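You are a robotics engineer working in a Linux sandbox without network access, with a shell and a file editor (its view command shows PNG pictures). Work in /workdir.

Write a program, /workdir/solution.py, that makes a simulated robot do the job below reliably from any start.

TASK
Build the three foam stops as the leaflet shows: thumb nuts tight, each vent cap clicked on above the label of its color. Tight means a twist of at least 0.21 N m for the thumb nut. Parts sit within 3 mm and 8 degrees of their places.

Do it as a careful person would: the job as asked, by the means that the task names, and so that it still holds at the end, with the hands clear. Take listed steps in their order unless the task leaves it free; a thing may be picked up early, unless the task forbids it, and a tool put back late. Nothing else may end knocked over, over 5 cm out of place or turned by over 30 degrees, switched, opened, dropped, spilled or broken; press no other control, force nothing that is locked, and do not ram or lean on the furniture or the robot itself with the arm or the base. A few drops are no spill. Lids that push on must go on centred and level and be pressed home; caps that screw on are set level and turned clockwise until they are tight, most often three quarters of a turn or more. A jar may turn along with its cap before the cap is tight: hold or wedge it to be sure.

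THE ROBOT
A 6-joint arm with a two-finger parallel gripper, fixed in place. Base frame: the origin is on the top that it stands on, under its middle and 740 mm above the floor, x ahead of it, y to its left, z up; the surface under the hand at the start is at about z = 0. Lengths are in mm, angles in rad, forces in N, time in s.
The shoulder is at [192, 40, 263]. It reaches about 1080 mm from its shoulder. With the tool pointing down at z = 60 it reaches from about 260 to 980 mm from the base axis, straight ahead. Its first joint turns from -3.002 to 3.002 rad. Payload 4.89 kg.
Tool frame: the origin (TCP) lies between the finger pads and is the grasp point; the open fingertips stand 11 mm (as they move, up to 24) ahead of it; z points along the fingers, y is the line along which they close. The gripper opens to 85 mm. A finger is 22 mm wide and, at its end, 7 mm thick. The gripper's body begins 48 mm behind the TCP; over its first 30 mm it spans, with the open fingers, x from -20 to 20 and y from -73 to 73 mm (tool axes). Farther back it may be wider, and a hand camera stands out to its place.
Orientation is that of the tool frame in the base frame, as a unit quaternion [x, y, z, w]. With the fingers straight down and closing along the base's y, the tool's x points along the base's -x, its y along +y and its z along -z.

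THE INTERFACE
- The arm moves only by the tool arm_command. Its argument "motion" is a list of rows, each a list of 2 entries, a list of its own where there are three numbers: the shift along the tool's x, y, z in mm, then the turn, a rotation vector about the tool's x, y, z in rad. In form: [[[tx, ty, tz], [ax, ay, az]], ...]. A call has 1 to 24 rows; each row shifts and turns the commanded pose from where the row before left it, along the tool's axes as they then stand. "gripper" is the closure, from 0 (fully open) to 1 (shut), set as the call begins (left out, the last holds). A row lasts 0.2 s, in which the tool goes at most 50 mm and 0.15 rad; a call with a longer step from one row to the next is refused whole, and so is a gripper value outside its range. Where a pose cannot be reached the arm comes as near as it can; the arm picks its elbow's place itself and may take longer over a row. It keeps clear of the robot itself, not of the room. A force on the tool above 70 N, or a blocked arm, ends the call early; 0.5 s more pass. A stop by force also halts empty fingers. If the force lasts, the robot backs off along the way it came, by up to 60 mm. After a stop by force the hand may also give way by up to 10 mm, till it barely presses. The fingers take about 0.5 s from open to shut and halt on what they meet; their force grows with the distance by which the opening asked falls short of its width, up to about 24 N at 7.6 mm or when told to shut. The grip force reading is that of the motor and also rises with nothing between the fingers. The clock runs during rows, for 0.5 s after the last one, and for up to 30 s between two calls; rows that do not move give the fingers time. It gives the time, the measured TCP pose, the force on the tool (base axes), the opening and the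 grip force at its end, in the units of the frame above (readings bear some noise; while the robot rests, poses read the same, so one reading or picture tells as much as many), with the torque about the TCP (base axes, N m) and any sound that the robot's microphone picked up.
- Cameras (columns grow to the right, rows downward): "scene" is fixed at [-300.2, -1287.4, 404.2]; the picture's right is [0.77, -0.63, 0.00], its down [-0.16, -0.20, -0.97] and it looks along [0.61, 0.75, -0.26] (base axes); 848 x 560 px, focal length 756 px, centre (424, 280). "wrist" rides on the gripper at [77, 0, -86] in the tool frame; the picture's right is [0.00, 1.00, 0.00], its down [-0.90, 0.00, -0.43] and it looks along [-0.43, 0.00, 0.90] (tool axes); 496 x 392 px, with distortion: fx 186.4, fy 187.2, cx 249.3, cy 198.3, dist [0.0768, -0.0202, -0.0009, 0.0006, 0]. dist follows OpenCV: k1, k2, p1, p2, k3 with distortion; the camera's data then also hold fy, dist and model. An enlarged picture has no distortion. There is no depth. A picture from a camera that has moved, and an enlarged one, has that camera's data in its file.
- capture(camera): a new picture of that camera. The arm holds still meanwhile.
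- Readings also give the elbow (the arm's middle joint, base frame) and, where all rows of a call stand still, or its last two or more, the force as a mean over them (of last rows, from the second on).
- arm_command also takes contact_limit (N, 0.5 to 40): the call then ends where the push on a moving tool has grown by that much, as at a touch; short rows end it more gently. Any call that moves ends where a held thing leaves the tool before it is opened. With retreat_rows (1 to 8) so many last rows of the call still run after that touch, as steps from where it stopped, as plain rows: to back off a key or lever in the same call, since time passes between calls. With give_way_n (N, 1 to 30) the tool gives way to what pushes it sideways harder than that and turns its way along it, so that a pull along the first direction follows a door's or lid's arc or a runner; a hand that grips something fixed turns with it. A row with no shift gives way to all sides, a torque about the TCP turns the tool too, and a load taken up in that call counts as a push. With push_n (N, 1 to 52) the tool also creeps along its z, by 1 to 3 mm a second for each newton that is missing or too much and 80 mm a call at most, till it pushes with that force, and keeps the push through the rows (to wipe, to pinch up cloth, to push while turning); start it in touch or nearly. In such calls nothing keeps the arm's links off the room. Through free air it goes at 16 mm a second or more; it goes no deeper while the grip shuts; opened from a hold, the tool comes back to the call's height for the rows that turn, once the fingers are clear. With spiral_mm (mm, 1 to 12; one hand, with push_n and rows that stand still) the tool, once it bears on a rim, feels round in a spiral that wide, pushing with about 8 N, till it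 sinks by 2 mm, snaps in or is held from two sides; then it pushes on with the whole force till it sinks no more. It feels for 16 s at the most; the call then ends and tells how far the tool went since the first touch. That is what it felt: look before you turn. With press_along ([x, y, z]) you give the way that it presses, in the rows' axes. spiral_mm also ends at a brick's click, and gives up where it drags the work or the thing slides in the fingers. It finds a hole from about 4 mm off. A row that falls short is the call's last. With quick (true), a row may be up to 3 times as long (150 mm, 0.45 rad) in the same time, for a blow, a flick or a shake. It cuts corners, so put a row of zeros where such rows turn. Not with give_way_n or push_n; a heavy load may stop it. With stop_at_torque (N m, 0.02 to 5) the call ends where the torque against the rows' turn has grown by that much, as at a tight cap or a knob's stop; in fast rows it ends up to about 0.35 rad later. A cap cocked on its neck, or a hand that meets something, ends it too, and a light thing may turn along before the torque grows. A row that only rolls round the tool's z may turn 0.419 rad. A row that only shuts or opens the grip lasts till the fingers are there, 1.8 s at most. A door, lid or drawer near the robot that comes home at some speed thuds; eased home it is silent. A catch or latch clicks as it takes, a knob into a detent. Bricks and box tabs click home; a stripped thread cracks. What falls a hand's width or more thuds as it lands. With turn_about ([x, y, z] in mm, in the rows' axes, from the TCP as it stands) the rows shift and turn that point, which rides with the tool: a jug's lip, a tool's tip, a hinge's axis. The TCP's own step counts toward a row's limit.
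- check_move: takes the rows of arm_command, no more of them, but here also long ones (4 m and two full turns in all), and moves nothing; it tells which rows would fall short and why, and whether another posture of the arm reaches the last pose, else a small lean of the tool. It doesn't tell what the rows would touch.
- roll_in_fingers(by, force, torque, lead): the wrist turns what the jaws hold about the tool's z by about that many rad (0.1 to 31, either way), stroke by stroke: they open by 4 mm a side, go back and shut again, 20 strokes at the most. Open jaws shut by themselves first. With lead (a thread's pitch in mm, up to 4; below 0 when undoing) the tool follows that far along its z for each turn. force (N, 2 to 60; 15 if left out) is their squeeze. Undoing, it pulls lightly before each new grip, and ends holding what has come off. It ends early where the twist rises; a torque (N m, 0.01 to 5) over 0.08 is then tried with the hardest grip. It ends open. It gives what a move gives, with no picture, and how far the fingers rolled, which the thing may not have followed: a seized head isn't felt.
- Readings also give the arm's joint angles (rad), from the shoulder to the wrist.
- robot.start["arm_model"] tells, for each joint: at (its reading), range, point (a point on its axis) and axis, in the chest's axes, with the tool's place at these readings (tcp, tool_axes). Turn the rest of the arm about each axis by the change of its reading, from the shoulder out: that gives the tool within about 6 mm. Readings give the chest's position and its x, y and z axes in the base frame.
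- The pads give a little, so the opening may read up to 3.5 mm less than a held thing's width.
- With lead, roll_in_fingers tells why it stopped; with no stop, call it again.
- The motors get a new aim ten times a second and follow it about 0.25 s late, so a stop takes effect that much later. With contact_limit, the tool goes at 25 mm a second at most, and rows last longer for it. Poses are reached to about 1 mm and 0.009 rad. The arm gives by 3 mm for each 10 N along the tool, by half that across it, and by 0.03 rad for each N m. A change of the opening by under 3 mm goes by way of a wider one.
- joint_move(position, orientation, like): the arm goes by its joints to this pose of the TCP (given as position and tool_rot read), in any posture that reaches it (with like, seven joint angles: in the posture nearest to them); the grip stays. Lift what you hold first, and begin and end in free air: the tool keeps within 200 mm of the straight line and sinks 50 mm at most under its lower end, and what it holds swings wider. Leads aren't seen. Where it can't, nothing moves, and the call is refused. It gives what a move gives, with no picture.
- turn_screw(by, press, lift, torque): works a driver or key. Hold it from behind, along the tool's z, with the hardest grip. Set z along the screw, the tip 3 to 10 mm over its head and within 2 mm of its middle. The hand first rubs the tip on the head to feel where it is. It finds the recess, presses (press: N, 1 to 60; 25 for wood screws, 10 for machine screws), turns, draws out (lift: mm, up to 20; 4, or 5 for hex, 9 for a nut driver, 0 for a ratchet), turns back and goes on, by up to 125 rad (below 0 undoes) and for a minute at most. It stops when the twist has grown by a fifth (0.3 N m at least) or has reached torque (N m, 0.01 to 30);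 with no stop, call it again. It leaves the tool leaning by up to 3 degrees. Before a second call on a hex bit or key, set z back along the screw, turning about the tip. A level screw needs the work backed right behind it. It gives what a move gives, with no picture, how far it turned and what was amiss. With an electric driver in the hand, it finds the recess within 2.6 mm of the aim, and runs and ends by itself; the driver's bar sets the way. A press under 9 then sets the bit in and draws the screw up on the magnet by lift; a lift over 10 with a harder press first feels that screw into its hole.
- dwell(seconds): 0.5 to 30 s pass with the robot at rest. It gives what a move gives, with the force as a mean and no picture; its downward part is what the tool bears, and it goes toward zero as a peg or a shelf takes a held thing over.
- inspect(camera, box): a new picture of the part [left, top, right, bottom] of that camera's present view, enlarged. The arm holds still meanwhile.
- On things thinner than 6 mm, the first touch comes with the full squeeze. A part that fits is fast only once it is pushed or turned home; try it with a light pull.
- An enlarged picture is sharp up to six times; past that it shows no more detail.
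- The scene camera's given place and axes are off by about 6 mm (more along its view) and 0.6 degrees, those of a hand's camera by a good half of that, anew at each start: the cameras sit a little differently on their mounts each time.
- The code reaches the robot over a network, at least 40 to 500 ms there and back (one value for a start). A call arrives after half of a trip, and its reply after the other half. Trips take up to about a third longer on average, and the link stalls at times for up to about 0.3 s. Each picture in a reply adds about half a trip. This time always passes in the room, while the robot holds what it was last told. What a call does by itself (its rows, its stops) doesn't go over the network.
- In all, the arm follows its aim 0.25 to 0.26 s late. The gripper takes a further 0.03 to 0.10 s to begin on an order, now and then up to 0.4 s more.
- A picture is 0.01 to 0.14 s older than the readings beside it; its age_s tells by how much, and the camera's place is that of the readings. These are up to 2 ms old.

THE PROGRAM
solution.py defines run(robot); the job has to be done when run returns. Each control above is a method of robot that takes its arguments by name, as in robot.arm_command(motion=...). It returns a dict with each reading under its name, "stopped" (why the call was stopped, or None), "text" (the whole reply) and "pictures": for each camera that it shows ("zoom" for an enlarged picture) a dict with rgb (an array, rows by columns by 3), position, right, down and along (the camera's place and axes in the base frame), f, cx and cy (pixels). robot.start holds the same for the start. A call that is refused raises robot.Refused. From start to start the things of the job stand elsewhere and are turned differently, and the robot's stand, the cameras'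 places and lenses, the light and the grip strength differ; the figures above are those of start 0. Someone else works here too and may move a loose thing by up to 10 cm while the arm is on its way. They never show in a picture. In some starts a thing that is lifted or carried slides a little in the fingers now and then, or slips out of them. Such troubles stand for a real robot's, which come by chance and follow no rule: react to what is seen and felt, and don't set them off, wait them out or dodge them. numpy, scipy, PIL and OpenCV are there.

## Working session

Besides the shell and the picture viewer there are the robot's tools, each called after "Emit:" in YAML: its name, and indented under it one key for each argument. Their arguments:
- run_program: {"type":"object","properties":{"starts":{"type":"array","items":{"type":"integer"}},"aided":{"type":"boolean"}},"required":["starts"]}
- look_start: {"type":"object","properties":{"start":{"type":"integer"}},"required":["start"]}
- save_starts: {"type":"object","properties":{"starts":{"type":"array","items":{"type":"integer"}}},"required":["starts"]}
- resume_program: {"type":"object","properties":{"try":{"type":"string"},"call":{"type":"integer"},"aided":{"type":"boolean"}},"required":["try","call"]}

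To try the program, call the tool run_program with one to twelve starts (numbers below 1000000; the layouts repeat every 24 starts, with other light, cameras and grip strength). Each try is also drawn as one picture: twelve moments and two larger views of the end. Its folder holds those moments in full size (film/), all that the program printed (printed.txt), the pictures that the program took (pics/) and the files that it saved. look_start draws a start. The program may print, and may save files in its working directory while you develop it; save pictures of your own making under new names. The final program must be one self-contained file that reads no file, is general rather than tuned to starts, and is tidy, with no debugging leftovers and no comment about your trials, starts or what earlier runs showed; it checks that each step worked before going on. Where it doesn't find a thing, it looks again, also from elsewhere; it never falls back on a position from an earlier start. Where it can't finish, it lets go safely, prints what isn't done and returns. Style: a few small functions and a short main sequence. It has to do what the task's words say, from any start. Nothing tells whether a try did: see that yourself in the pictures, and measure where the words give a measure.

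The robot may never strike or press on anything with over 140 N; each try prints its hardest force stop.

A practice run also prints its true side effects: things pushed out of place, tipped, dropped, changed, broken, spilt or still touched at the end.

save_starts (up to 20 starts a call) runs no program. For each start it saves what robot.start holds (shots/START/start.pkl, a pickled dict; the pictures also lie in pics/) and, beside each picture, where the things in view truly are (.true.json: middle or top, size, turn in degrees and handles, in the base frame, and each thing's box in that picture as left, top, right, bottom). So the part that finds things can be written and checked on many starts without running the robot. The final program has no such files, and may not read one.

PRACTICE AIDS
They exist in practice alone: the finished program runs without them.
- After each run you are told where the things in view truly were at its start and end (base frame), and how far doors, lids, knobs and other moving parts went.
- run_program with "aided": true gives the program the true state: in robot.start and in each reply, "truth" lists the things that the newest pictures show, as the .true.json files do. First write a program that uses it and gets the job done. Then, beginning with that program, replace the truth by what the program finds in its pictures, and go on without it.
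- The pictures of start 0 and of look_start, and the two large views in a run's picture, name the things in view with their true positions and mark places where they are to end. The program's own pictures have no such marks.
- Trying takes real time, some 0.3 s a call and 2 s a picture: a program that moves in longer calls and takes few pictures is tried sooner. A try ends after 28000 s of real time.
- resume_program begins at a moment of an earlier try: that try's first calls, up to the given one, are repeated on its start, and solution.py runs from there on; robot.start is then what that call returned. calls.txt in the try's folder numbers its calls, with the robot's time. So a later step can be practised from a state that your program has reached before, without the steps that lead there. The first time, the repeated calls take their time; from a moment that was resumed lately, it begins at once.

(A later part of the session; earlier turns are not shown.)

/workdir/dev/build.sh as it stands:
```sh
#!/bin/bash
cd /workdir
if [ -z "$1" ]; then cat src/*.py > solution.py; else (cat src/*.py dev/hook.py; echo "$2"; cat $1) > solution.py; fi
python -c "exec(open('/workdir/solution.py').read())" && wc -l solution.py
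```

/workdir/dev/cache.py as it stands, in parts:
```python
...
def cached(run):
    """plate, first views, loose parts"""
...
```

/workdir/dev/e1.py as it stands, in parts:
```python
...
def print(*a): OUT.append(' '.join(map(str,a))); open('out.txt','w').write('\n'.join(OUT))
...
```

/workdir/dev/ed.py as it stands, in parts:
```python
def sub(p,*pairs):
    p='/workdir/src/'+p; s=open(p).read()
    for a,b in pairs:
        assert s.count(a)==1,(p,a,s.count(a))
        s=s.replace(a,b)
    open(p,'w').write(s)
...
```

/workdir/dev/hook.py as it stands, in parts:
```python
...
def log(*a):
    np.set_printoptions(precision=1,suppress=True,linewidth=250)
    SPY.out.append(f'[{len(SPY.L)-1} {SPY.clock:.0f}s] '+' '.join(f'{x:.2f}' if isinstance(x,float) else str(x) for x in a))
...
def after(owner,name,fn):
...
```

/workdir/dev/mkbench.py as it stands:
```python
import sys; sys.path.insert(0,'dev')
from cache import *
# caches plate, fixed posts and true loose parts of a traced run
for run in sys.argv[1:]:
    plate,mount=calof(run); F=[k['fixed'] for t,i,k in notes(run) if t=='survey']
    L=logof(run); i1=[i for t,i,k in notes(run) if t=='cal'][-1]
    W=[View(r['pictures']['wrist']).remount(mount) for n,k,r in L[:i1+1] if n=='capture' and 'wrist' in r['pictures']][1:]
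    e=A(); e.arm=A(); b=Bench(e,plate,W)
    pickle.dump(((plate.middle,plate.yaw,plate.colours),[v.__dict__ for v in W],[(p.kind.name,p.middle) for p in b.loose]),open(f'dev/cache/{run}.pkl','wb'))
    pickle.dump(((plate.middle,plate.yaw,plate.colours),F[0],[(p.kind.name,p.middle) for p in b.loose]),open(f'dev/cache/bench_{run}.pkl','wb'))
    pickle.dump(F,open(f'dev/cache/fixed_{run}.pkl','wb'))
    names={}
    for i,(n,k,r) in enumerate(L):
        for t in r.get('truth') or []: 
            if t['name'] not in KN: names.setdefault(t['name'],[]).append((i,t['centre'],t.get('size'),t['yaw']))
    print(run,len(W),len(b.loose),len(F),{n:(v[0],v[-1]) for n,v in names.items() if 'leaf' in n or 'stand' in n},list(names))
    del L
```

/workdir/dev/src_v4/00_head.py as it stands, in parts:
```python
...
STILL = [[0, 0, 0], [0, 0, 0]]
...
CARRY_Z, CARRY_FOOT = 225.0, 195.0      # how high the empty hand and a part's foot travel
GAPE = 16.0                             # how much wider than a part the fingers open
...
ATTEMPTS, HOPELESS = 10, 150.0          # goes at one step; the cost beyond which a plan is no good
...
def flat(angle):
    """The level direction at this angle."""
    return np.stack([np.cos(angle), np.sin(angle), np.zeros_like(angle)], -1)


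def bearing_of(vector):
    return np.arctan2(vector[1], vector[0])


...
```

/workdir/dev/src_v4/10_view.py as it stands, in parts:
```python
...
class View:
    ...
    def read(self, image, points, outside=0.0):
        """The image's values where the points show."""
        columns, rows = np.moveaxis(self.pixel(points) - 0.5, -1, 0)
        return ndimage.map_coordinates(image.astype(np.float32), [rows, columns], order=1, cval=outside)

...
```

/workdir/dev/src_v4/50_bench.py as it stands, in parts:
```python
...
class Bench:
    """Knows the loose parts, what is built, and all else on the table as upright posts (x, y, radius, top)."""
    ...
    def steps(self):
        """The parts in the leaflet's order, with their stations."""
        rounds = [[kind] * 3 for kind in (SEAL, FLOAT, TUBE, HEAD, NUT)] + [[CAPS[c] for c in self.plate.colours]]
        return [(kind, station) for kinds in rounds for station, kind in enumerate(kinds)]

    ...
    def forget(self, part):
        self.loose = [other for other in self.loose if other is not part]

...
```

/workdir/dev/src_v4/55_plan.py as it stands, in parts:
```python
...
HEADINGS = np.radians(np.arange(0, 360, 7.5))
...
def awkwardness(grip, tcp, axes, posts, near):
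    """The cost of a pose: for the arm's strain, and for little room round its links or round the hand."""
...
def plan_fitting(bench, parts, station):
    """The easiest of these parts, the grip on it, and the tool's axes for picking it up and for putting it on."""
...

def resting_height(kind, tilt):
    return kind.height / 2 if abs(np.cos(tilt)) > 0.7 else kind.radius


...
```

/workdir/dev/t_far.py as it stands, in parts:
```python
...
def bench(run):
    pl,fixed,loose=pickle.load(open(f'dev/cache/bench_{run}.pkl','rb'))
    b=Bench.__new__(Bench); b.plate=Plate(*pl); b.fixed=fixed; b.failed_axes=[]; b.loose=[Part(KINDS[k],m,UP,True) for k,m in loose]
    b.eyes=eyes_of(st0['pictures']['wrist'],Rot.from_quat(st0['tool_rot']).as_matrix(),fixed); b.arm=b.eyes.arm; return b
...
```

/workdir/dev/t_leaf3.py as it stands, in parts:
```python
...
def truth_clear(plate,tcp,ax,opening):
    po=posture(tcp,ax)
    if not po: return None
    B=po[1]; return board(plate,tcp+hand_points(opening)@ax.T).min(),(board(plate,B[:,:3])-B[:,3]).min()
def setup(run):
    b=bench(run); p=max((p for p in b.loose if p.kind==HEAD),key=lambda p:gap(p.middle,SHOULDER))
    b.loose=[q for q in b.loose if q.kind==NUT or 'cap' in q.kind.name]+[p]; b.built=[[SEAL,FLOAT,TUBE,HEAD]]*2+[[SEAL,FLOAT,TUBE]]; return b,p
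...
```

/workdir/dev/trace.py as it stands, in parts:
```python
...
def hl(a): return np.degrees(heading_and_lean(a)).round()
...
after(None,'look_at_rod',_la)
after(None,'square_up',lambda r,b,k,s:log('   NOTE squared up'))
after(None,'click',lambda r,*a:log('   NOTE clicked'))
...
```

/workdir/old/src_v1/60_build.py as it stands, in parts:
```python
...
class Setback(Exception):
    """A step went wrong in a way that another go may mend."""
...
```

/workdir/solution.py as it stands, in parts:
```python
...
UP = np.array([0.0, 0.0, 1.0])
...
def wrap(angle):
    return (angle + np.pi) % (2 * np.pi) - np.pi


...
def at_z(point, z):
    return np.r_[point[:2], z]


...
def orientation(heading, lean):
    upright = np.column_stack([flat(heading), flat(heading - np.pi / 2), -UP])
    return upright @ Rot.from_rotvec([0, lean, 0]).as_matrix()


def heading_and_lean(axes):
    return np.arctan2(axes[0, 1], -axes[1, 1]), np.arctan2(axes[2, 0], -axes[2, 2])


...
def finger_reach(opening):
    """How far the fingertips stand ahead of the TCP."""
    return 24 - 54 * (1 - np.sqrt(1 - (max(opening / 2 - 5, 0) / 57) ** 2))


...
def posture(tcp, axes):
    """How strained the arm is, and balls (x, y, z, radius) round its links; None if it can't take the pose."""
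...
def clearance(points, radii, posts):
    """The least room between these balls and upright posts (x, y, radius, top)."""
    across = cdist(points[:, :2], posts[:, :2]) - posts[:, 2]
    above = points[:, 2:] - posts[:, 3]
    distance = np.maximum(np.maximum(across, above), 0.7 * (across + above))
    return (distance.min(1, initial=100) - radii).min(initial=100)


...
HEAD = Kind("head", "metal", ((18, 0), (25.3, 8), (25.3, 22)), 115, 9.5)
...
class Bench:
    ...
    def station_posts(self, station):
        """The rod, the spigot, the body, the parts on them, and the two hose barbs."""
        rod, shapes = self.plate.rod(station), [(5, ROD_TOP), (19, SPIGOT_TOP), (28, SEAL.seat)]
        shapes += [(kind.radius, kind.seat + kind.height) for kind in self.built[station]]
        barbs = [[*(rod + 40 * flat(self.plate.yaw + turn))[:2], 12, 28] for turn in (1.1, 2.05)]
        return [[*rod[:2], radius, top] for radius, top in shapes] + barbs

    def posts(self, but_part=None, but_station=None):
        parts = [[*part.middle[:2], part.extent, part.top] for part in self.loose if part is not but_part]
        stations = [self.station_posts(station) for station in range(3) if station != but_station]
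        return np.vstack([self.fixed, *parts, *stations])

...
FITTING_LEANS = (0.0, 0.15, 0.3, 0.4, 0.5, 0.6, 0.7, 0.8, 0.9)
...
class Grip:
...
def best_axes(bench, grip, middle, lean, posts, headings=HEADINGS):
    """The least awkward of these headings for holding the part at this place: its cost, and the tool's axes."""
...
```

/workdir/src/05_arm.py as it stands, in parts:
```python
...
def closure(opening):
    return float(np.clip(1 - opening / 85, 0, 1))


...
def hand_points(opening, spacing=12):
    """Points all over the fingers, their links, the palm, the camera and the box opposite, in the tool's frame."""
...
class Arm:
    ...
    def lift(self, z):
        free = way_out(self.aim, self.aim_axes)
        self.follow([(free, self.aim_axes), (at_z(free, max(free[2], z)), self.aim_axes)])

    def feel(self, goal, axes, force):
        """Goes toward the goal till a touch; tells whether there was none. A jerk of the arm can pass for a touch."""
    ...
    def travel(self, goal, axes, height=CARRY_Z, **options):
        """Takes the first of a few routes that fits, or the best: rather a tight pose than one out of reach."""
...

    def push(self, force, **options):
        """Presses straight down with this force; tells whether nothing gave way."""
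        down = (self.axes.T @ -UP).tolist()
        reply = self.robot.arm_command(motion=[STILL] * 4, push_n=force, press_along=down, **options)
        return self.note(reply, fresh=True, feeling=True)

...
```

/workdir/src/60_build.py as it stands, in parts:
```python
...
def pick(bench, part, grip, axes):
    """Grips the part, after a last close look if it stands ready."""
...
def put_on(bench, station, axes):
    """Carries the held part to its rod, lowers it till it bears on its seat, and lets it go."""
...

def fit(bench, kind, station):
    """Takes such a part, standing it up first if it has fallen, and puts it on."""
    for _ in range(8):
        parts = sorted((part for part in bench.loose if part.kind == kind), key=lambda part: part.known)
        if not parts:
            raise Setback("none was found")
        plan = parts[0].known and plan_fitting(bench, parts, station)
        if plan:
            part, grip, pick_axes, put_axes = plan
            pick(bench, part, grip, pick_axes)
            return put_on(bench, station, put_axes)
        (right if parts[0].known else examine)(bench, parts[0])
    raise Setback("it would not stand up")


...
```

View /workdir/dev/m2.png

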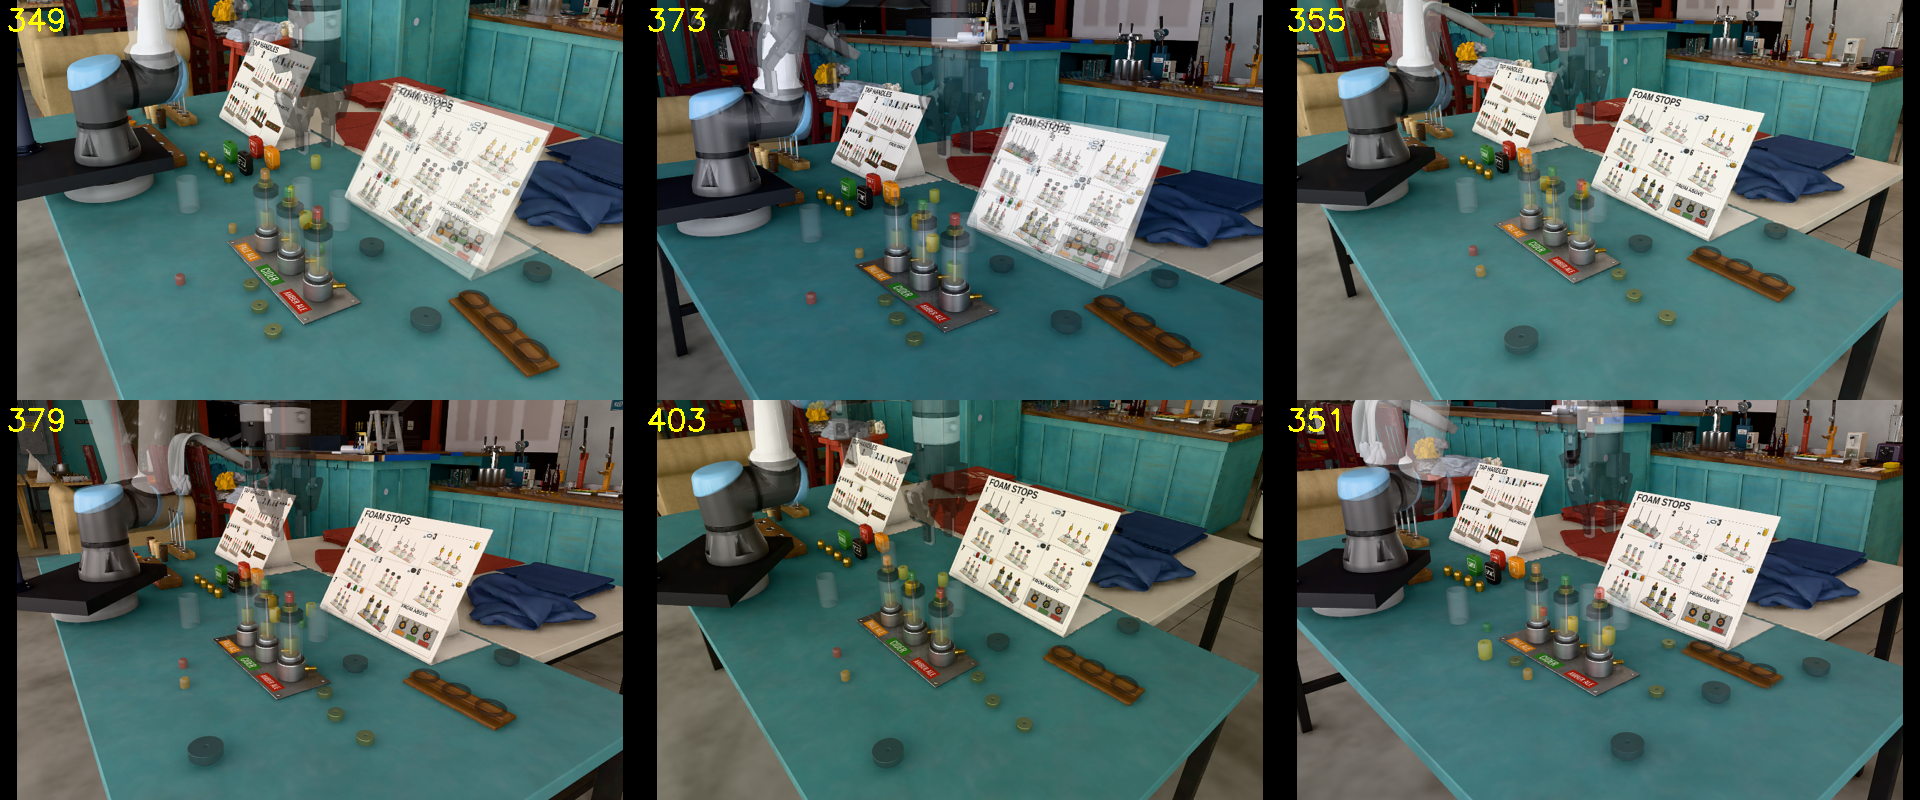

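```bash
cd /workdir && cp solution.py dev/clean_v5.py && cp -r src dev/src_v5
cat > dev/t_drag.py <<'E'
import sys; sys.path.insert(0,'dev')
from t_leaf3 import *
def tip_grip(kind,lean,side,op):
    return Grip(kind,np.array([-11,side*(op/2+3),finger_reach(op)])-kind.height/2*UP@orientation(0.,lean),lean)
for run in sys.argv[1:]:
    b,p=setup(run); st=np.vstack([b.station_posts(s) for s in range(3)]); posts=b.posts(but_part=p)
    for side,op in ((-1,66.6),(-1,85)):
        for l in FITTING_LEANS:
            g=tip_grip(HEAD,l,side,op); R=[]
            for h in np.arange(0,130,7.5):
                ax=orientation(b.plate.yaw+np.radians(h),l); tcp=p.middle-ax@g.middle; c=truth_clear(b.plate,tcp,ax,op)
                if c and posture(at_z(tcp,225),ax):
                    s_,B=posture(tcp,ax); s=clearance(B[:,:3],B[:,3],st); R.append((min(*c,s),h,*c,s,s_))
            c,a=best_axes(b,g,p.middle,l,posts)
            if R: print(run,op,l,np.round(max(R),1).tolist(),'planner %.0f'%c,a is not None and np.degrees(wrap(heading_and_lean(a)[0]-b.plate.yaw)).round())
E
python dev/t_drag.py 029_start349 029_start355
```

```text
029_start349 66.6 0.4 [-28.1, 7.5, -28.1, -23.6, 42.0, 2.4] planner inf False
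029_start349 66.6 0.5 [-11.3, 52.5, -11.3, 15.9, 42.0, 2.7] planner 59 52.0
029_start349 66.6 0.6 [-2.8, 67.5, -2.8, 30.7, 22.6, 3.2] planner 34 67.0
029_start349 66.6 0.7 [3.8, 75.0, 3.8, 39.7, 3.9, 3.4] planner 56 75.0
029_start349 66.6 0.8 [-14.0, 60.0, -13.0, 21.1, -14.0, 0.9] planner inf False
029_start349 66.6 0.9 [-23.7, 52.5, -22.5, 11.5, -23.7, 0.9] planner inf False
029_start349 85 0.4 [-24.5, 7.5, -24.5, -17.6, 42.0, 2.2] planner inf False
029_start349 85 0.5 [-5.0, 52.5, -5.0, 23.7, 39.1, 3.4] planner 38 52.0
029_start349 85 0.6 [-1.8, 60.0, -1.8, 29.4, 19.2, 2.9] planner 34 60.0
029_start349 85 0.7 [-1.3, 67.5, 3.7, 37.2, -1.3, 3.0] planner 60 52.0
029_start349 85 0.8 [-13.1, 52.5, -13.1, 17.0, -12.4, 0.9] planner inf False
029_start349 85 0.9 [-23.0, 45.0, -23.0, 6.5, -15.5, 1.0] planner inf False
029_start355 66.6 0.5 [6.3, 52.5, 6.3, 25.2, 42.0, 3.5] planner 39 45.0
029_start355 66.6 0.6 [6.1, 60.0, 6.1, 30.5, 34.1, 2.8] planner 9 60.0
029_start355 66.6 0.7 [9.8, 67.5, 9.8, 38.0, 12.1, 2.7] planner 19 67.0
029_start355 66.6 0.8 [-3.0, 60.0, -3.0, 23.0, 0.6, 0.9] planner 66 52.0
029_start355 66.6 0.9 [-15.8, 52.5, -15.8, 6.2, -13.0, 0.9] planner inf False
029_start355 85 0.4 [-18.8, 7.5, -18.8, -15.5, 42.0, 3.1] planner inf False
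029_start355 85 0.5 [11.0, 45.0, 11.0, 23.7, 42.0, 3.3] planner 13 45.0
029_start355 85 0.6 [15.9, 60.0, 15.9, 39.3, 25.0, 3.6] planner 5 60.0
029_start355 85 0.7 [11.0, 60.0, 11.3, 35.5, 11.0, 2.5] planner 20 60.0
029_start355 85 0.8 [-1.1, 52.5, -1.1, 19.0, -0.4, 0.9] planner 69 52.0
029_start355 85 0.9 [-13.7, 52.5, -5.5, 14.7, -13.7, 0.9] planner inf False
```

```bash
cd /workdir && cat > dev/t_drag.py <<'E'
import sys; sys.path.insert(0,'dev')
from t_leaf3 import *
def tip_grip(kind,lean,near):
    return Grip(kind,np.array([-11,0,finger_reach(0)])+np.array([near,0,-kind.height/2])@orientation(0.,lean),lean)
for run in sys.argv[1:]:
    b,p=setup(run); st=np.vstack([b.station_posts(s) for s in range(3)]); posts=b.posts(but_part=p)
    for near in (0,8,14):
        for l in (0.4,0.5,0.6,0.7):
            g=tip_grip(HEAD,l,near); R=[]
            for h in np.arange(0,130,7.5):
                ax=orientation(b.plate.yaw+np.radians(h),l); tcp=p.middle-ax@g.middle; c=truth_clear(b.plate,tcp,ax,0)
                if c and posture(at_z(tcp,225),ax):
                    s_,B=posture(tcp,ax); s=clearance(B[:,:3],B[:,3],st); R.append((min(*c,s),h,*c,s,s_,clearance(tcp+hand_points(0)@ax.T,0,posts)))
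            if R: print(run,near,l,np.round(max(R),1).tolist())
E
python dev/t_drag.py 029_start349 029_start355
```

```text
029_start349 0 0.4 [-29.6, 45.0, -29.6, -20.1, 42.0, 2.9, -1.8]
029_start349 0 0.5 [-25.9, 75.0, -25.9, 6.0, 42.0, 2.9, -1.6]
029_start349 0 0.6 [-21.2, 82.5, -21.2, 17.1, 34.3, 2.6, -0.8]
029_start349 0 0.7 [-15.6, 90.0, -15.6, 29.7, 19.5, 3.0, -1.1]
029_start349 8 0.4 [-32.6, 45.0, -32.6, -22.1, 42.0, 2.1, -1.8]
029_start349 8 0.5 [-25.7, 75.0, -25.7, 8.9, 42.0, 2.3, -1.7]
029_start349 8 0.6 [-20.1, 82.5, -20.1, 21.2, 35.4, 2.1, -0.6]
029_start349 8 0.7 [-14.1, 90.0, -14.1, 34.5, 22.7, 2.6, -1.1]
029_start349 14 0.4 [-31.6, 67.5, -31.6, 0.3, 42.0, 2.7, -1.6]
029_start349 14 0.5 [-25.0, 75.0, -25.0, 11.6, 42.0, 1.8, -1.5]
029_start349 14 0.6 [-19.8, 82.5, -19.8, 24.6, 37.7, 1.7, -0.5]
029_start349 14 0.7 [-8.9, 90.0, -8.9, 38.3, 24.9, 2.3, -1.1]
029_start355 0 0.5 [-17.4, 67.5, -17.4, 8.7, 42.0, 2.9, -1.6]
029_start355 0 0.6 [-4.7, 82.5, -4.7, 25.1, 39.4, 3.3, -1.5]
029_start355 0 0.7 [-5.1, 82.5, -5.1, 25.6, 26.2, 2.3, -1.6]
029_start355 8 0.4 [-14.7, 45.0, -14.7, -12.8, 42.0, 3.0, -1.0]
029_start355 8 0.5 [-12.3, 75.0, -12.3, 16.2, 42.0, 3.0, -1.9]
029_start355 8 0.6 [-5.0, 82.5, -5.0, 26.2, 39.5, 2.8, -1.7]
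029_start355 8 0.7 [4.9, 90.0, 4.9, 39.3, 25.4, 3.2, 5.9]
029_start355 14 0.4 [-19.0, 45.0, -19.0, -15.4, 42.0, 2.4, -1.3]
029_start355 14 0.5 [-12.7, 75.0, -12.7, 16.2, 42.0, 2.6, -1.1]
029_start355 14 0.6 [-5.1, 82.5, -5.1, 27.4, 42.0, 2.4, -1.5]
029_start355 14 0.7 [4.9, 90.0, 4.9, 41.5, 28.8, 2.9, 5.9]
```

```bash
cd /workdir && cat > dev/t_drag.py <<'E'
import sys; sys.path.insert(0,'dev')
from t_leaf3 import *
def tip_grip(kind,lean,near,op):
    return Grip(kind,np.array([-11,-(op/2+3),finger_reach(op)])+np.array([near,0,-kind.height/2])@orientation(0.,lean),lean)
for run in sys.argv[1:]:
    b,p=setup(run); st=np.vstack([b.station_posts(s) for s in range(3)]); posts=b.posts(but_part=p); op=66.6
    _,g,pa,_=plan_fitting(b,[p],2); print('usual',np.round(truth_clear(b.plate,p.middle-pa@g.middle,pa,op),1))
    for near in (0,12):
        for l in (0.4,0.5,0.6,0.7):
            g=tip_grip(HEAD,l,near,op); R=[]
            for h in np.arange(0,130,7.5):
                ax=orientation(b.plate.yaw+np.radians(h),l); tcp=p.middle-ax@g.middle; c=truth_clear(b.plate,tcp,ax,op)
                if c and posture(at_z(tcp,225),ax):
                    s_,B=posture(tcp,ax); s=clearance(B[:,:3],B[:,3],st); R.append((min(*c,s),h,*c,s,s_,clearance(tcp+hand_points(op)@ax.T,0,posts)))
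            c,a=best_axes(b,g,p.middle,l,posts)
            if R: print(run,near,l,np.round(max(R),1).tolist(),'planner %.0f'%c,a is not None and np.degrees(wrap(heading_and_lean(a)[0]-b.plate.yaw)).round())
E
python dev/t_drag.py 029_start349 029_start355 021_start37
```

```text
usual [-15.6  24.8]
029_start349 0 0.4 [-28.1, 7.5, -28.1, -23.6, 42.0, 2.4, -1.5] planner inf False
029_start349 0 0.5 [-11.3, 52.5, -11.3, 15.9, 42.0, 2.7, -1.8] planner 59 52.0
029_start349 0 0.6 [-2.8, 67.5, -2.8, 30.7, 22.6, 3.2, -0.9] planner 34 67.0
029_start349 0 0.7 [3.8, 75.0, 3.8, 39.7, 3.9, 3.4, 1.6] planner 56 75.0
029_start349 12 0.4 [-16.0, 45.0, -16.0, 9.8, 42.0, 2.7, -1.1] planner 74 45.0
029_start349 12 0.5 [-8.2, 60.0, -8.2, 24.2, 41.0, 2.5, -1.5] planner 47 60.0
029_start349 12 0.6 [-4.3, 67.5, -4.3, 33.1, 20.0, 2.2, -1.8] planner 39 67.0
029_start349 12 0.7 [2.3, 75.0, 2.3, 43.5, 4.8, 2.6, 0.4] planner 57 75.0
usual [-4.8 23.6]
029_start355 0 0.5 [6.3, 52.5, 6.3, 25.2, 42.0, 3.5, 7.4] planner 39 45.0
029_start355 0 0.6 [6.1, 60.0, 6.1, 30.5, 34.1, 2.8, 7.2] planner 9 60.0
029_start355 0 0.7 [9.8, 67.5, 9.8, 38.0, 12.1, 2.7, 10.8] planner 19 67.0
029_start355 12 0.4 [-33.3, 7.5, -33.3, -29.9, 42.0, 2.3, -1.7] planner inf False
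029_start355 12 0.5 [5.3, 60.0, 5.3, 31.7, 42.0, 3.2, 6.3] planner 38 52.0
029_start355 12 0.6 [8.9, 67.5, 8.9, 39.2, 27.7, 2.9, 9.9] planner 4 67.0
029_start355 12 0.7 [9.5, 75.0, 17.9, 49.5, 9.5, 3.1, 17.3] planner 17 67.0
usual [-15.5  24.2]
021_start37 0 0.4 [-28.1, 7.5, -28.1, -24.3, 42.0, 2.4, -1.8] planner inf False
021_start37 0 0.5 [-11.3, 52.5, -11.3, 15.3, 42.0, 2.8, -1.4] planner 76 53.0
021_start37 0 0.6 [-2.7, 67.5, -2.7, 30.1, 22.4, 3.2, -1.4] planner 43 68.0
021_start37 0 0.7 [3.4, 75.0, 3.4, 39.2, 4.4, 3.4, -1.0] planner 64 75.0
021_start37 12 0.4 [-16.0, 45.0, -16.0, 9.2, 42.0, 2.7, -1.3] planner inf False
021_start37 12 0.5 [-8.3, 60.0, -8.3, 23.5, 41.6, 2.5, -0.6] planner 56 60.0
021_start37 12 0.6 [-5.3, 67.5, -5.3, 32.4, 20.6, 2.3, -1.7] planner 44 68.0
021_start37 12 0.7 [2.3, 75.0, 2.3, 42.8, 4.6, 2.6, -1.4] planner 60 68.0
```

```bash
cd /workdir && cat > dev/t_drag.py <<'E'
import sys; sys.path.insert(0,'dev')
from t_leaf3 import *
for run in sys.argv[1:]:
    b,p=setup(run); st=np.vstack([b.station_posts(s) for s in range(3)]); posts=b.posts(but_part=p)
    for op,fy in ((0,0),(66.6,-36),(66.6,36)):
      for roll in (-90,-45,45,90):
        R=[]
        for l in (0.4,0.5,0.6,0.7):
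            for h in np.arange(30,130,7.5):
                ax=orientation(b.plate.yaw+np.radians(h),l)@Rot.from_rotvec([0,0,np.radians(roll)]).as_matrix()
                if fy and (ax@[0,fy,0])[2]>0: continue
                tcp=p.middle+16*UP-ax@[0,fy,finger_reach(op)]; c=truth_clear(b.plate,tcp,ax,op)
                if c and posture(at_z(tcp,225),ax):
                    s_,B=posture(tcp,ax); s=clearance(B[:,:3],B[:,3],st); R.append((min(*c,s),l,h,*c,s,s_,clearance(tcp+hand_points(op)@ax.T,0,posts)))
        if R: print(run,op,fy,roll,np.round(max(R),1).tolist())
E
python dev/t_drag.py 029_start349
```

```text
029_start349 0 0 -90 [7.6, 0.7, 90.0, 7.6, 34.0, 21.0, 2.1, -0.2]
029_start349 0 0 -45 [-13.0, 0.7, 90.0, -13.0, 34.0, 21.0, 2.4, -1.8]
029_start349 0 0 45 [-9.2, 0.7, 90.0, -9.2, 34.0, 21.0, 2.9, -1.1]
029_start349 0 0 90 [11.4, 0.7, 90.0, 11.4, 34.0, 21.0, 2.9, -1.4]
029_start349 66.6 -36 -90 [-20.2, 0.5, 45.0, -20.2, -14.9, 42.0, 2.9, -2.0]
029_start349 66.6 -36 -45 [-5.1, 0.7, 75.0, -5.1, 30.6, 17.5, 3.0, -1.6]
029_start349 66.6 36 45 [-28.7, 0.7, 97.5, -28.7, 13.4, 36.1, 3.0, -1.6]
029_start349 66.6 36 90 [-6.8, 0.7, 82.5, -6.8, 14.5, 30.9, 3.1, 0.2]
```

```bash
cd /workdir && python - <<'E'
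import sys; sys.path.insert(0,'dev')
from ed import sub
sub('05_arm.py',('''    def push(self, force, **options):
        """Presses straight down with this force; tells whether nothing gave way."""
        down = (self.axes.T @ -UP).tolist()
        reply = self.robot.arm_command(motion=[STILL] * 4, push_n=force, press_along=down, **options)
''','''    def push(self, force, shift=(0, 0, 0), **options):
        """Presses straight down with this force, while it shifts by that much; tells whether nothing gave way."""
        down, row = (self.axes.T @ -UP).tolist(), [(self.axes.T @ shift / 4).tolist(), [0, 0, 0]]
        reply = self.robot.arm_command(motion=[row] * 4, push_n=force, press_along=down, **options)
'''))
sub('55_plan.py',('''def resting_height(kind, tilt):''','''def plan_drawing(bench, part):
    """How one fingertip can draw a part into the open: the TCP and the tool's axes as it touches, and the shift."""
    kind, posts, best = part.kind, bench.posts(but_part=part), (HOPELESS, None)
    shifts = [shift for shift in 70 * flat(HEADINGS[::2])
              if clearance(part.foot + np.linspace(0.2, 1, 5)[:, None] * shift, part.extent, posts) > 5]
    for lean, side in product(FITTING_LEANS, (-1, 1)):
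        corner = np.array([-11, side * (kind.radius + GAPE / 2 + 3), finger_reach(2 * kind.radius + GAPE)])
        touch = Grip(kind, corner + np.array([4, 0, -kind.height / 2]) @ orientation(0.0, lean), lean)
        cost, axes = best_axes(bench, touch, part.middle, lean, posts)
        for shift in shifts if cost < best[0] else ():
            tcp = part.middle - axes @ touch.middle
            total = cost + awkwardness(touch, tcp + shift, axes, posts, posts)
            best = min(best, (total, (tcp, axes, shift)), key=cost_of)
    return best[1]


def resting_height(kind, tilt):'''))
E
cat > dev/t_drag.py <<'E'
import sys; sys.path.insert(0,'dev')
from t_leaf3 import *
for run in sys.argv[1:]:
    b,p=setup(run); t=time.process_time(); pl=plan_drawing(b,p); t=time.process_time()-t
    if not pl: print(run,'none'); continue
    tcp,ax,sh=pl; rel=lambda a:np.degrees(wrap(a-b.plate.yaw)).round()
    print(run,'cpu %.1f'%t,'lean %.1f'%heading_and_lean(ax)[1],rel(heading_and_lean(ax)[0]),'shift',rel(bearing_of(sh)),[np.round(truth_clear(b.plate,tcp+s*sh,ax,66.6)).tolist() for s in (0,.25,.5,.75,1)])
    p.middle=p.middle+sh; _,g,pa,_=plan_fitting(b,[p],2); print('   then',g.lean,rel(heading_and_lean(pa)[0]),np.round(truth_clear(b.plate,p.middle-pa@g.middle,pa,66.6),1), clearance(p.middle-pa@g.middle+hand_points(66.6)@pa.T,0,b.posts(but_part=p)).round(1))
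E
python dev/mkbench.py 030_start373 030_start351; python dev/t_drag.py 029_start349 030_start373 021_start37 020_start13 029_start355 029_start403 030_start351
```

```text
030_start373 32 18 2 {} []
030_start351 32 18 1 {} []
029_start349 cpu 0.6 lean 0.6 67.0 shift -75.0 [[-3.0, 31.0], [4.0, 44.0], [11.0, 58.0], [23.0, 72.0], [33.0, 87.0]]
   then 0.6 90.0 [ 7.3 75.2] 8.3
030_start373 cpu 0.5 lean 0.6 68.0 shift -75.0 [[-3.0, 31.0], [4.0, 44.0], [12.0, 58.0], [23.0, 72.0], [34.0, 86.0]]
   then 0.6 90.0 [ 8.2 75. ] 9.0
021_start37 cpu 0.5 lean 0.6 68.0 shift -75.0 [[-4.0, 31.0], [4.0, 44.0], [11.0, 57.0], [22.0, 71.0], [33.0, 86.0]]
   then 0.8 98.0 [13.5 90.4] 11.1
020_start13 cpu 0.6 lean 0.6 68.0 shift -75.0 [[-3.0, 32.0], [5.0, 45.0], [12.0, 59.0], [24.0, 73.0], [34.0, 87.0]]
   then 0.6 90.0 [ 8.4 75.7] 9.4
029_start355 cpu 0.5 lean 0.6 60.0 shift -90.0 [[4.0, 30.0], [4.0, 36.0], [10.0, 44.0], [14.0, 54.0], [19.0, 65.0]]
   then 0.7 97.0 [11.7 74. ] 10.5
029_start403 cpu 0.5 lean 0.6 60.0 shift -90.0 [[4.0, 29.0], [4.0, 35.0], [9.0, 44.0], [14.0, 54.0], [19.0, 65.0]]
   then 0.7 97.0 [11.6 73.8] 10.4
030_start351 cpu 0.3 lean 0.7 -0.0 shift -150.0 [[38.0, 44.0], [30.0, 43.0], [29.0, 43.0], [28.0, 42.0], [18.0, 45.0]]
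   then 0.4 37.0 [26.3 66.1] 11.8
```

```bash
cd /workdir && python - <<'E'
import sys; sys.path.insert(0,'dev')
from ed import sub
sub('60_build.py',('''def fit(bench, kind, station):
    """Takes such a part, standing it up first if it has fallen, and puts it on."""
''','''def draw_out(bench, part, grip, axes):
    """If the hand would brush something as it grips a head, draws that into the open; tells whether it did."""
    arm, opening = bench.arm, 2 * part.kind.radius + GAPE
    room = clearance(part.middle + (hand_points(opening) - grip.middle) @ axes.T, 0, bench.posts(but_part=part))
    plan = part.kind == HEAD and room < 0 and len(bench.failed_axes) < 3 and plan_drawing(bench, part)
    if plan:
        touch, axes, shift = plan
        part.known = False
        arm.travel(at_z(touch, CARRY_Z), axes, gripper=closure(opening))
        if arm.feel(touch - 6 * UP, axes, 5) or arm.tcp[2] > touch[2] + 4:
            raise Setback("the fingertip missed it")
        arm.push(6, shift)
        arm.lift(CARRY_Z)
        part.middle = part.middle + shift
    return bool(plan)


def fit(bench, kind, station):
    """Takes such a part, first standing it up or drawing it out if need be, and puts it on."""
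'''),('''        if plan:
            part, grip, pick_axes, put_axes = plan
            pick(bench, part, grip, pick_axes)
            return put_on(bench, station, put_axes)
        (right if parts[0].known else examine)(bench, parts[0])
''','''        if not plan:
            (right if parts[0].known else examine)(bench, parts[0])
            continue
        part, grip, pick_axes, put_axes = plan
        if not draw_out(bench, part, grip, pick_axes):
            pick(bench, part, grip, pick_axes)
            return put_on(bench, station, put_axes)
'''))
E
python - <<'E'
s=open('/workdir/dev/trace.py').read()
s=s.replace("after(None,'square_up',","after(None,'draw_out',lambda r,b,p,g,a:r and log('   NOTE drawn',p.middle,near(p,120)))\nafter(None,'plan_drawing',lambda r,b,p:log('   NOTE draw plan',r and (r[0],hl(r[1]),r[2])))\nafter(None,'square_up',")
open('/workdir/dev/trace.py','w').write(s)
E
cat > dev/t_trig.py <<'E'
import sys; sys.path.insert(0,'dev')
from t_route import *
runs={}
for f in sorted(glob.glob('dev/cache/0*.pkl')): r=os.path.basename(f)[:-4]; runs[int(r.split('start')[1])%24]=r
for lay in sorted(runs)[int(sys.argv[1])::2]:
    run=runs[lay]; plate,W,L=cached(run); e=A(); e.arm=A(); b=Bench(e,plate,W); out=[]
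    for kind,st in b.steps():
        parts=[p for p in b.loose if p.kind==kind]; pl=parts and plan_fitting(b,parts,st)
        if not pl: out.append('no plan '+kind.name); continue
        p,g,pa,pu=pl; r=clearance(p.middle+(hand_points(2*kind.radius+GAPE)-g.middle)@pa.T,0,b.posts(but_part=p))
        if r<5: out.append(f'{kind.name} {r:.1f}')
        b.forget(p); b.built[st].append(kind)
    print(lay,out,flush=True)
E
python dev/mkbench.py 030_start358; (timeout 500 python dev/t_trig.py 0 > /tmp/s0.txt 2>&1 & timeout 500 python dev/t_trig.py 1 > /tmp/s1.txt 2>&1; wait); cat /tmp/s0.txt /tmp/s1.txt | tr '\n' ';'; rm -f runs/029_*/log.pkl runs/030_*/log.pkl; dev/build.sh dev/trace.py "DROPS={};STRIP=0"
```

```text
030_start358 32 18 1 {} []
0 [];2 [];4 [];6 [];8 ['head 3.5'];10 [];12 [];14 [];16 [];18 [];20 ['orange vent cap 3.0'];22 [];1 [];3 [];5 [];7 [];9 [];11 ['float 4.6'];13 ['head -1.9'];15 ['no plan head'];17 [];19 ['head -1.6'];21 [];23 [];1520 solution.py
```

Emit:
run_program:
  starts: [349,373,355,397]
  aided: true

```text
start 349: the program ran to its end; ended at 1222 s after 615 calls; force stops 0; side effects: none; picture: runs/031_start349/film.png
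truly, at the start (base frame, mm): chamber seal middle [870.0, 413.0, 18.0], turned -10.0 degrees; float middle [464.0, 316.0, 18.0], turned 100.0 degrees; sight tube middle [501.0, 381.0, 40.0], turned -19.0 degrees; chamber head middle [630.0, 373.0, 11.0], turned -43.0 degrees; chamber seal middle [939.0, 401.0, 18.0], turned -10.0 degrees; float middle [331.0, 361.0, 18.0], turned 176.0 degrees; sight tube middle [395.0, 348.0, 40.0], turned -83.0 degrees; chamber head middle [866.0, 308.0, 11.0], turned 82.0 degrees; chamber seal middle [1008.0, 389.0, 18.0], turned -10.0 degrees; float middle [181.0, 514.0, 18.0], turned -42.0 degrees; sight tube middle [246.0, 127.0, 40.0], turned 87.0 degrees; chamber head middle [866.0, 581.0, 11.0], turned 10.0 degrees; thumb nut middle [755.0, 86.0, 7.0], turned -156.0 degrees; orange vent cap middle [401.0, 170.0, 10.0], turned -171.0 degrees; thumb nut middle [617.0, 112.0, 7.0], turned -8.0 degrees; green vent cap middle [572.0, 288.0, 10.0], turned -16.0 degrees
truly, at the end (base frame, mm): chamber seal middle [503.0, 205.0, 40.0], turned -99.0 degrees; float middle [698.0, 205.0, 68.0], turned 75.0 degrees; sight tube middle [698.0, 205.0, 83.0], turned -42.0 degrees; chamber head middle [502.0, 205.0, 126.0], turned -58.0 degrees; chamber seal middle [600.0, 205.0, 40.0], turned -106.0 degrees; float middle [600.0, 204.0, 68.0], turned 124.0 degrees; sight tube middle [501.0, 205.0, 83.0], turned -106.0 degrees; chamber head middle [600.0, 204.0, 126.0], turned 75.0 degrees; chamber seal middle [698.0, 206.0, 40.0], turned 139.0 degrees; float middle [503.0, 205.0, 68.0], turned -37.0 degrees; sight tube middle [600.0, 204.0, 83.0], turned 94.0 degrees; chamber head middle [698.0, 204.0, 126.0], turned 100.0 degrees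; thumb nut middle [698.0, 205.0, 143.0], turned -171.0 degrees; orange vent cap middle [502.0, 205.0, 166.0], turned -171.0 degrees; thumb nut middle [502.0, 205.0, 143.0], turned -127.0 degrees; green vent cap middle [600.0, 205.0, 166.0], turned -75.0 degrees
The three foam stops are built.

start 373: the program ran to its end; ended at 1072 s after 636 calls; force stops 0; side effects: none; picture: runs/031_start373/film.png
truly, at the start (base frame, mm): chamber seal middle [870.0, 413.0, 18.0], turned -10.0 degrees; float middle [464.0, 316.0, 18.0], turned 100.0 degrees; sight tube middle [501.0, 381.0, 40.0], turned -19.0 degrees; chamber head middle [630.0, 373.0, 11.0], turned -43.0 degrees; chamber seal middle [939.0, 401.0, 18.0], turned -10.0 degrees; float middle [331.0, 361.0, 18.0], turned 176.0 degrees; sight tube middle [395.0, 348.0, 40.0], turned -83.0 degrees; chamber head middle [866.0, 308.0, 11.0], turned 82.0 degrees; chamber seal middle [1008.0, 389.0, 18.0], turned -10.0 degrees; float middle [181.0, 514.0, 18.0], turned -42.0 degrees; sight tube middle [246.0, 127.0, 40.0], turned 87.0 degrees; chamber head middle [866.0, 581.0, 11.0], turned 10.0 degrees; thumb nut middle [755.0, 86.0, 7.0], turned -156.0 degrees; orange vent cap middle [401.0, 170.0, 10.0], turned -171.0 degrees; thumb nut middle [617.0, 112.0, 7.0], turned -8.0 degrees; green vent cap middle [572.0, 288.0, 10.0], turned -16.0 degrees
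truly, at the end (base frame, mm): chamber seal middle [502.0, 205.0, 40.0], turned -100.0 degrees; float middle [699.0, 205.0, 68.0], turned 75.0 degrees; sight tube middle [698.0, 206.0, 83.0], turned -41.0 degrees; chamber head middle [502.0, 205.0, 126.0], turned -58.0 degrees; chamber seal middle [600.0, 205.0, 40.0], turned -106.0 degrees; float middle [600.0, 205.0, 68.0], turned 131.0 degrees; sight tube middle [502.0, 206.0, 83.0], turned -105.0 degrees; chamber head middle [600.0, 205.0, 126.0], turned 75.0 degrees; chamber seal middle [698.0, 205.0, 40.0], turned 140.0 degrees; float middle [502.0, 205.0, 68.0], turned -35.0 degrees; sight tube middle [599.0, 205.0, 83.0], turned 95.0 degrees; chamber head middle [698.0, 205.0, 126.0], turned 108.0 degrees; thumb nut middle [698.0, 205.0, 143.0], turned -173.0 degrees; orange vent cap middle [502.0, 205.0, 166.0], turned -171.0 degrees; thumb nut middle [502.0, 205.0, 143.0], turned -125.0 degrees; green vent cap middle [600.0, 205.0, 166.0], turned -73.0 degrees
The three foam stops are built.

start 355: the program ran to its end; ended at 1151 s after 599 calls; force stops 0; side effects: none; picture: runs/031_start355/film.png
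truly, at the start (base frame, mm): chamber seal middle [894.0, -250.0, 18.0], turned -41.0 degrees; float middle [479.0, 96.0, 18.0], turned -146.0 degrees; sight tube middle [423.0, 156.0, 40.0], turned -70.0 degrees; chamber head middle [585.0, -544.0, 11.0], turned -43.0 degrees; chamber seal middle [946.0, -297.0, 18.0], turned -41.0 degrees; float middle [598.0, 61.0, 18.0], turned 144.0 degrees; sight tube middle [648.0, -81.0, 40.0], turned -62.0 degrees; chamber head middle [755.0, -219.0, 11.0], turned 18.0 degrees; chamber seal middle [999.0, -343.0, 18.0], turned -41.0 degrees; float middle [516.0, 6.0, 18.0], turned 153.0 degrees; sight tube middle [316.0, -64.0, 40.0], turned 17.0 degrees; chamber head middle [1056.0, -126.0, 11.0], turned -82.0 degrees; thumb nut middle [749.0, -402.0, 7.0], turned 140.0 degrees; orange vent cap middle [453.0, -355.0, 10.0], turned 38.0 degrees; thumb nut middle [717.0, -336.0, 7.0], turned 128.0 degrees; green vent cap middle [594.0, -17.0, 10.0], turned -119.0 degrees
truly, at the end (base frame, mm): chamber seal middle [500.0, -139.0, 40.0], turned -124.0 degrees; float middle [500.0, -140.0, 68.0], turned -118.0 degrees; sight tube middle [500.0, -139.0, 83.0], turned -108.0 degrees; chamber head middle [569.0, -209.0, 126.0], turned -27.0 degrees; chamber seal middle [569.0, -209.0, 40.0], turned -124.0 degrees; float middle [639.0, -277.0, 68.0], turned -164.0 degrees; sight tube middle [639.0, -278.0, 83.0], turned -78.0 degrees; chamber head middle [500.0, -139.0, 126.0], turned 9.0 degrees; chamber seal middle [638.0, -278.0, 40.0], turned 109.0 degrees; float middle [569.0, -209.0, 68.0], turned -168.0 degrees; sight tube middle [568.0, -208.0, 83.0], turned 25.0 degrees; chamber head middle [638.0, -278.0,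 126.0], turned 9.0 degrees; thumb nut middle [569.0, -208.0, 143.0], turned 106.0 degrees; orange vent cap middle [500.0, -139.0, 166.0], turned 63.0 degrees; thumb nut middle [500.0, -139.0, 143.0], turned 130.0 degrees; green vent cap middle [569.0, -208.0, 166.0], turned -141.0 degrees
The three foam stops are built.

start 397: the program ran to its end; ended at 551 s after 270 calls; force stops 0; side effects: none; picture: runs/031_start397/film.png
truly, at the start (base frame, mm): chamber seal middle [870.0, 413.0, 18.0], turned -10.0 degrees; float middle [464.0, 316.0, 18.0], turned 100.0 degrees; sight tube middle [501.0, 381.0, 40.0], turned -19.0 degrees; chamber head middle [630.0, 373.0, 11.0], turned -43.0 degrees; chamber seal middle [939.0, 401.0, 18.0], turned -10.0 degrees; float middle [331.0, 361.0, 18.0], turned 176.0 degrees; sight tube middle [395.0, 348.0, 40.0], turned -83.0 degrees; chamber head middle [866.0, 308.0, 11.0], turned 82.0 degrees; chamber seal middle [1008.0, 389.0, 18.0], turned -10.0 degrees; float middle [181.0, 514.0, 18.0], turned -42.0 degrees; sight tube middle [246.0, 127.0, 40.0], turned 87.0 degrees; chamber head middle [866.0, 581.0, 11.0], turned 10.0 degrees; thumb nut middle [755.0, 86.0, 7.0], turned -156.0 degrees; orange vent cap middle [401.0, 170.0, 10.0], turned -171.0 degrees; thumb nut middle [617.0, 112.0, 7.0], turned -8.0 degrees; green vent cap middle [572.0, 288.0, 10.0], turned -16.0 degrees
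truly, at the end (base frame, mm): chamber seal middle [502.0, 205.0, 41.0], turned -100.0 degrees; float middle [464.0, 316.0, 18.0], turned 100.0 degrees; sight tube middle [501.0, 381.0, 40.0], turned -19.0 degrees; chamber head middle [630.0, 373.0, 11.0], turned -43.0 degrees; chamber seal middle [600.0, 205.0, 41.0], turned -108.0 degrees; float middle [331.0, 361.0, 18.0], turned 176.0 degrees; sight tube middle [395.0, 348.0, 40.0], turned -83.0 degrees; chamber head middle [866.0, 308.0, 11.0], turned 82.0 degrees; chamber seal middle [751.0, 282.0, 3.0], turned -43.0 degrees; float middle [181.0, 514.0, 18.0], turned -42.0 degrees; sight tube middle [246.0, 127.0, 40.0], turned 87.0 degrees; chamber head middle [866.0, 581.0, 11.0], turned 10.0 degrees; thumb nut middle [755.0, 86.0, 7.0], turned -156.0 degrees; orange vent cap middle [401.0, 170.0, 10.0], turned -171.0 degrees; thumb nut middle [617.0, 112.0, 7.0], turned -8.0 degrees; green vent cap middle [572.0, 288.0, 10.0], turned -16.0 degrees
seal, foam stop 3: stopped in row 9: the held thing left the tool
seal, foam stop 3: stopped in row 21: the held thing left the tool
Stopped: the seal lies where the hand can't get at it. Not done: seal on foam stop 3, float on foam stop 1, float on foam stop 2, float on foam stop 3, sight tube on foam stop 1, sight tube on foam stop 2, sight tube on foam stop 3, head on foam stop 1, head on foam stop 2, head on foam stop 3, thumb nut on foam stop 1, thumb nut on foam stop 2, thumb nut on foam stop 3, orange vent cap on foam stop 1, green vent cap on foam stop 2, red vent cap on foam stop 3.
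```

```bash
cd /workdir && dev/build.sh; for s in 349 373 355; do echo "=== $s"; awk '/== head 2/{f=1} f' runs/031_start$s/out.txt | awk '/== thumb nut/{exit} 1' | grep -v "   fit" | sed 's/the force on the tool changed.*got//' | cut -c1-170 | head -16; done; echo === 397; awk '/== seal 2/{f=1} f' runs/031_start397/out.txt | grep -v "   fit" | sed 's/the force on the tool changed.*got//' | cut -c1-220 | head -32; python - <<'E'
import cv2,glob,numpy as np
I=[]
for s in (349,373,355):
    F=sorted(glob.glob(f'/workdir/runs/031_start{s}/film/*.png')); a=cv2.imread(F[0]); b=cv2.imread(F[-1]); im=cv2.addWeighted(a,.5,b,.5,0); cv2.putText(im,str(s),(6,30),0,1,(0,255,255),2); I.append(im)
I+=[cv2.resize(cv2.imread(f),(640,506)) for f in sorted(glob.glob('/workdir/runs/031_start397/pics/*zoom.png'))[-3:]]
cv2.imwrite('/workdir/dev/m2.png',np.vstack([np.hstack(I[:3]),np.hstack(I[3:])]))
E
```

```text
1391 solution.py
=== 349
[297 632s] == head 2 [865.7 581.6  11. ] [90. 40.] [-172.   40.] short 0.00
[297 632s]    NOTE draw plan (array([897.5, 563.5,  42.1]), array([68., 34.]), array([ 18.1, -67.6,   0. ]))
[299 647s]    ! arm_command stopped in row 4:  [ 0.3 -1.2  1. ]
[300 649s]    ! arm_command stopped in row 1:  [ 1.  -0.8  2.1]
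[301 650s]    ! arm_command stopped in row 1:  [1.2 0.2 2.9]
[302 652s]    push (6, array([ 18.1, -67.6,   0. ])) {} [918.5 493.5  41.9]
[303 654s]    NOTE drawn [883.8 513.9  11. ] true-est [-1.8  2.1  0. ] tilt 0
[313 684s]    NOTE posture head 3 [882.6 516.1  11. ] [ 0.  0. 10.] 0.91 true-est [-0.6 -0.1  0. ] tilt 0
[313 684s] == head 2 [882.6 516.1  11. ] [98. 46.] [-172.   46.] short 0.00
[320 696s]    held [-0.  -0.   0.1] opening 50.80
[323 705s]    sink over 2.04 in hand true-est [-0.  -0.5 -0. ] tilt 0
=== 373
[291 533s] == head 2 [866.3 583.6  10.7] [90. 40.] [-172.   40.] short 0.00
[291 533s]    NOTE draw plan (array([898.1, 565.6,  41.9]), array([68., 34.]), array([ 18.1, -67.6,   0. ]))
[294 549s]    ! arm_command stopped in row 4:  [ 0.  -0.6  0.8]
[295 550s]    ! arm_command stopped in row 1:  [-0.7 -1.1  1.3]
[296 552s]    push (6, array([ 18.1, -67.6,   0. ])) {} [913.  498.9  42. ]
[297 553s]    NOTE drawn [884.4 516.   10.7] true-est [-0.4 -2.   0.3] tilt 0
[307 581s]    NOTE posture head 3 [883.8 514.5  11. ] [ 0.  0. 10.] 0.88 true-est [ 0.2 -0.5  0. ] tilt 0
[307 581s] == head 2 [883.8 514.5  11. ] [90. 34.] [-172.   34.] short 0.00
[314 590s]    held [ 0.  -0.   0.1] opening 50.00
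[319 600s]    sink over 2.48 in hand true-est [ 0.4 -0.6 -0.2] tilt 0
=== 355
[292 602s] == head 2 [1054.9 -126.8   11.1] [38. 34.] [142.  34.] short 0.00
[292 602s]    NOTE draw plan (array([1064.6, -162.1,   42.2]), array([23., 34.]), array([-49.5, -49.5,   0. ]))
[295 618s]    ! arm_command stopped in row 4:  [-1.  -0.3  0.9]
[296 619s]    ! arm_command stopped in row 1:  [-0.4 -0.6  0.6]
[297 621s]    push (6, array([-49.5, -49.5,   0. ])) {} [1014.8 -211.2   41.8]
[298 622s]    NOTE drawn [1005.4 -176.3   11.1] true-est [ 2.6  2.3 -0.1] tilt 0
[306 642s]    NOTE posture head 3 [1007.5 -174.4   11. ] [ 0.  0. 10.] 0.76 true-est [0.5 0.4 0. ] tilt 0
[306 642s] == head 2 [1007.5 -174.4   11. ] [53. 40.] [142.  40.] short 0.00
[314 665s]    held [-0.2 -0.   0.1] opening 49.20
[319 676s]    sink over 2.13 in hand true-est [-0.4  0.3 -0.2] tilt 0
=== 397
[151 278s] == seal 2 [1007.4  389.4   17.6] [38. 40.] [-172.   40.] short 0.35
[161 301s]    held [-0.2 -0.  -0.2] opening 50.40
[162 304s]    ! arm_command stopped in row 9: the held thing left the tool; the commanded pose is now the measured one [0.4 0.5 0.8]
[162 304s]    SETBACK carry stopped in row 9: the held thing left the tool
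[201 388s] survey 16 views 16 of 16 [('seal', [979.0, 365.0, 14.0], [-0.0, -0.4, 0.9])]
[210 413s]    NOTE posture seal 3 [980.6 366.3  13.9] [-0.6 -4.7  8.8] 0.77 true-est [ 0.4 -0.3 -2.9] tilt 21
[210 413s]    NOTE right seal [980.6 366.3  13.9] [-0.6 -4.7  8.8] [ 0.   0.  14.5] upright at 20.54 [82. 49.] down 20.54
[219 436s]    held [ 0.2 -0.  -0.4] opening 50.80
[220 441s]    ! arm_command heard: thud|stopped in row 21: the held thing left the tool; the commanded pose is now the measured one [0.7 0.1 0.2]
[220 441s]    SETBACK carry stopped in row 21: the held thing left the tool
[258 522s] survey 16 views 16 of 16 [('seal', [750.0, 282.0, 3.0], [0.0, 0.0, 1.0])]
[267 548s]    NOTE posture seal 3 [750.9 281.8   2.5] [ 0.  0. 10.] 0.86 true-est [0.1 0.2 0.5] tilt 0
[267 548s]    NOTE right seal [750.9 281.8   2.5] [ 0.  0. 10.] no plan
[267 548s]    SETBACK fit the seal lies where the hand can't get at it
```

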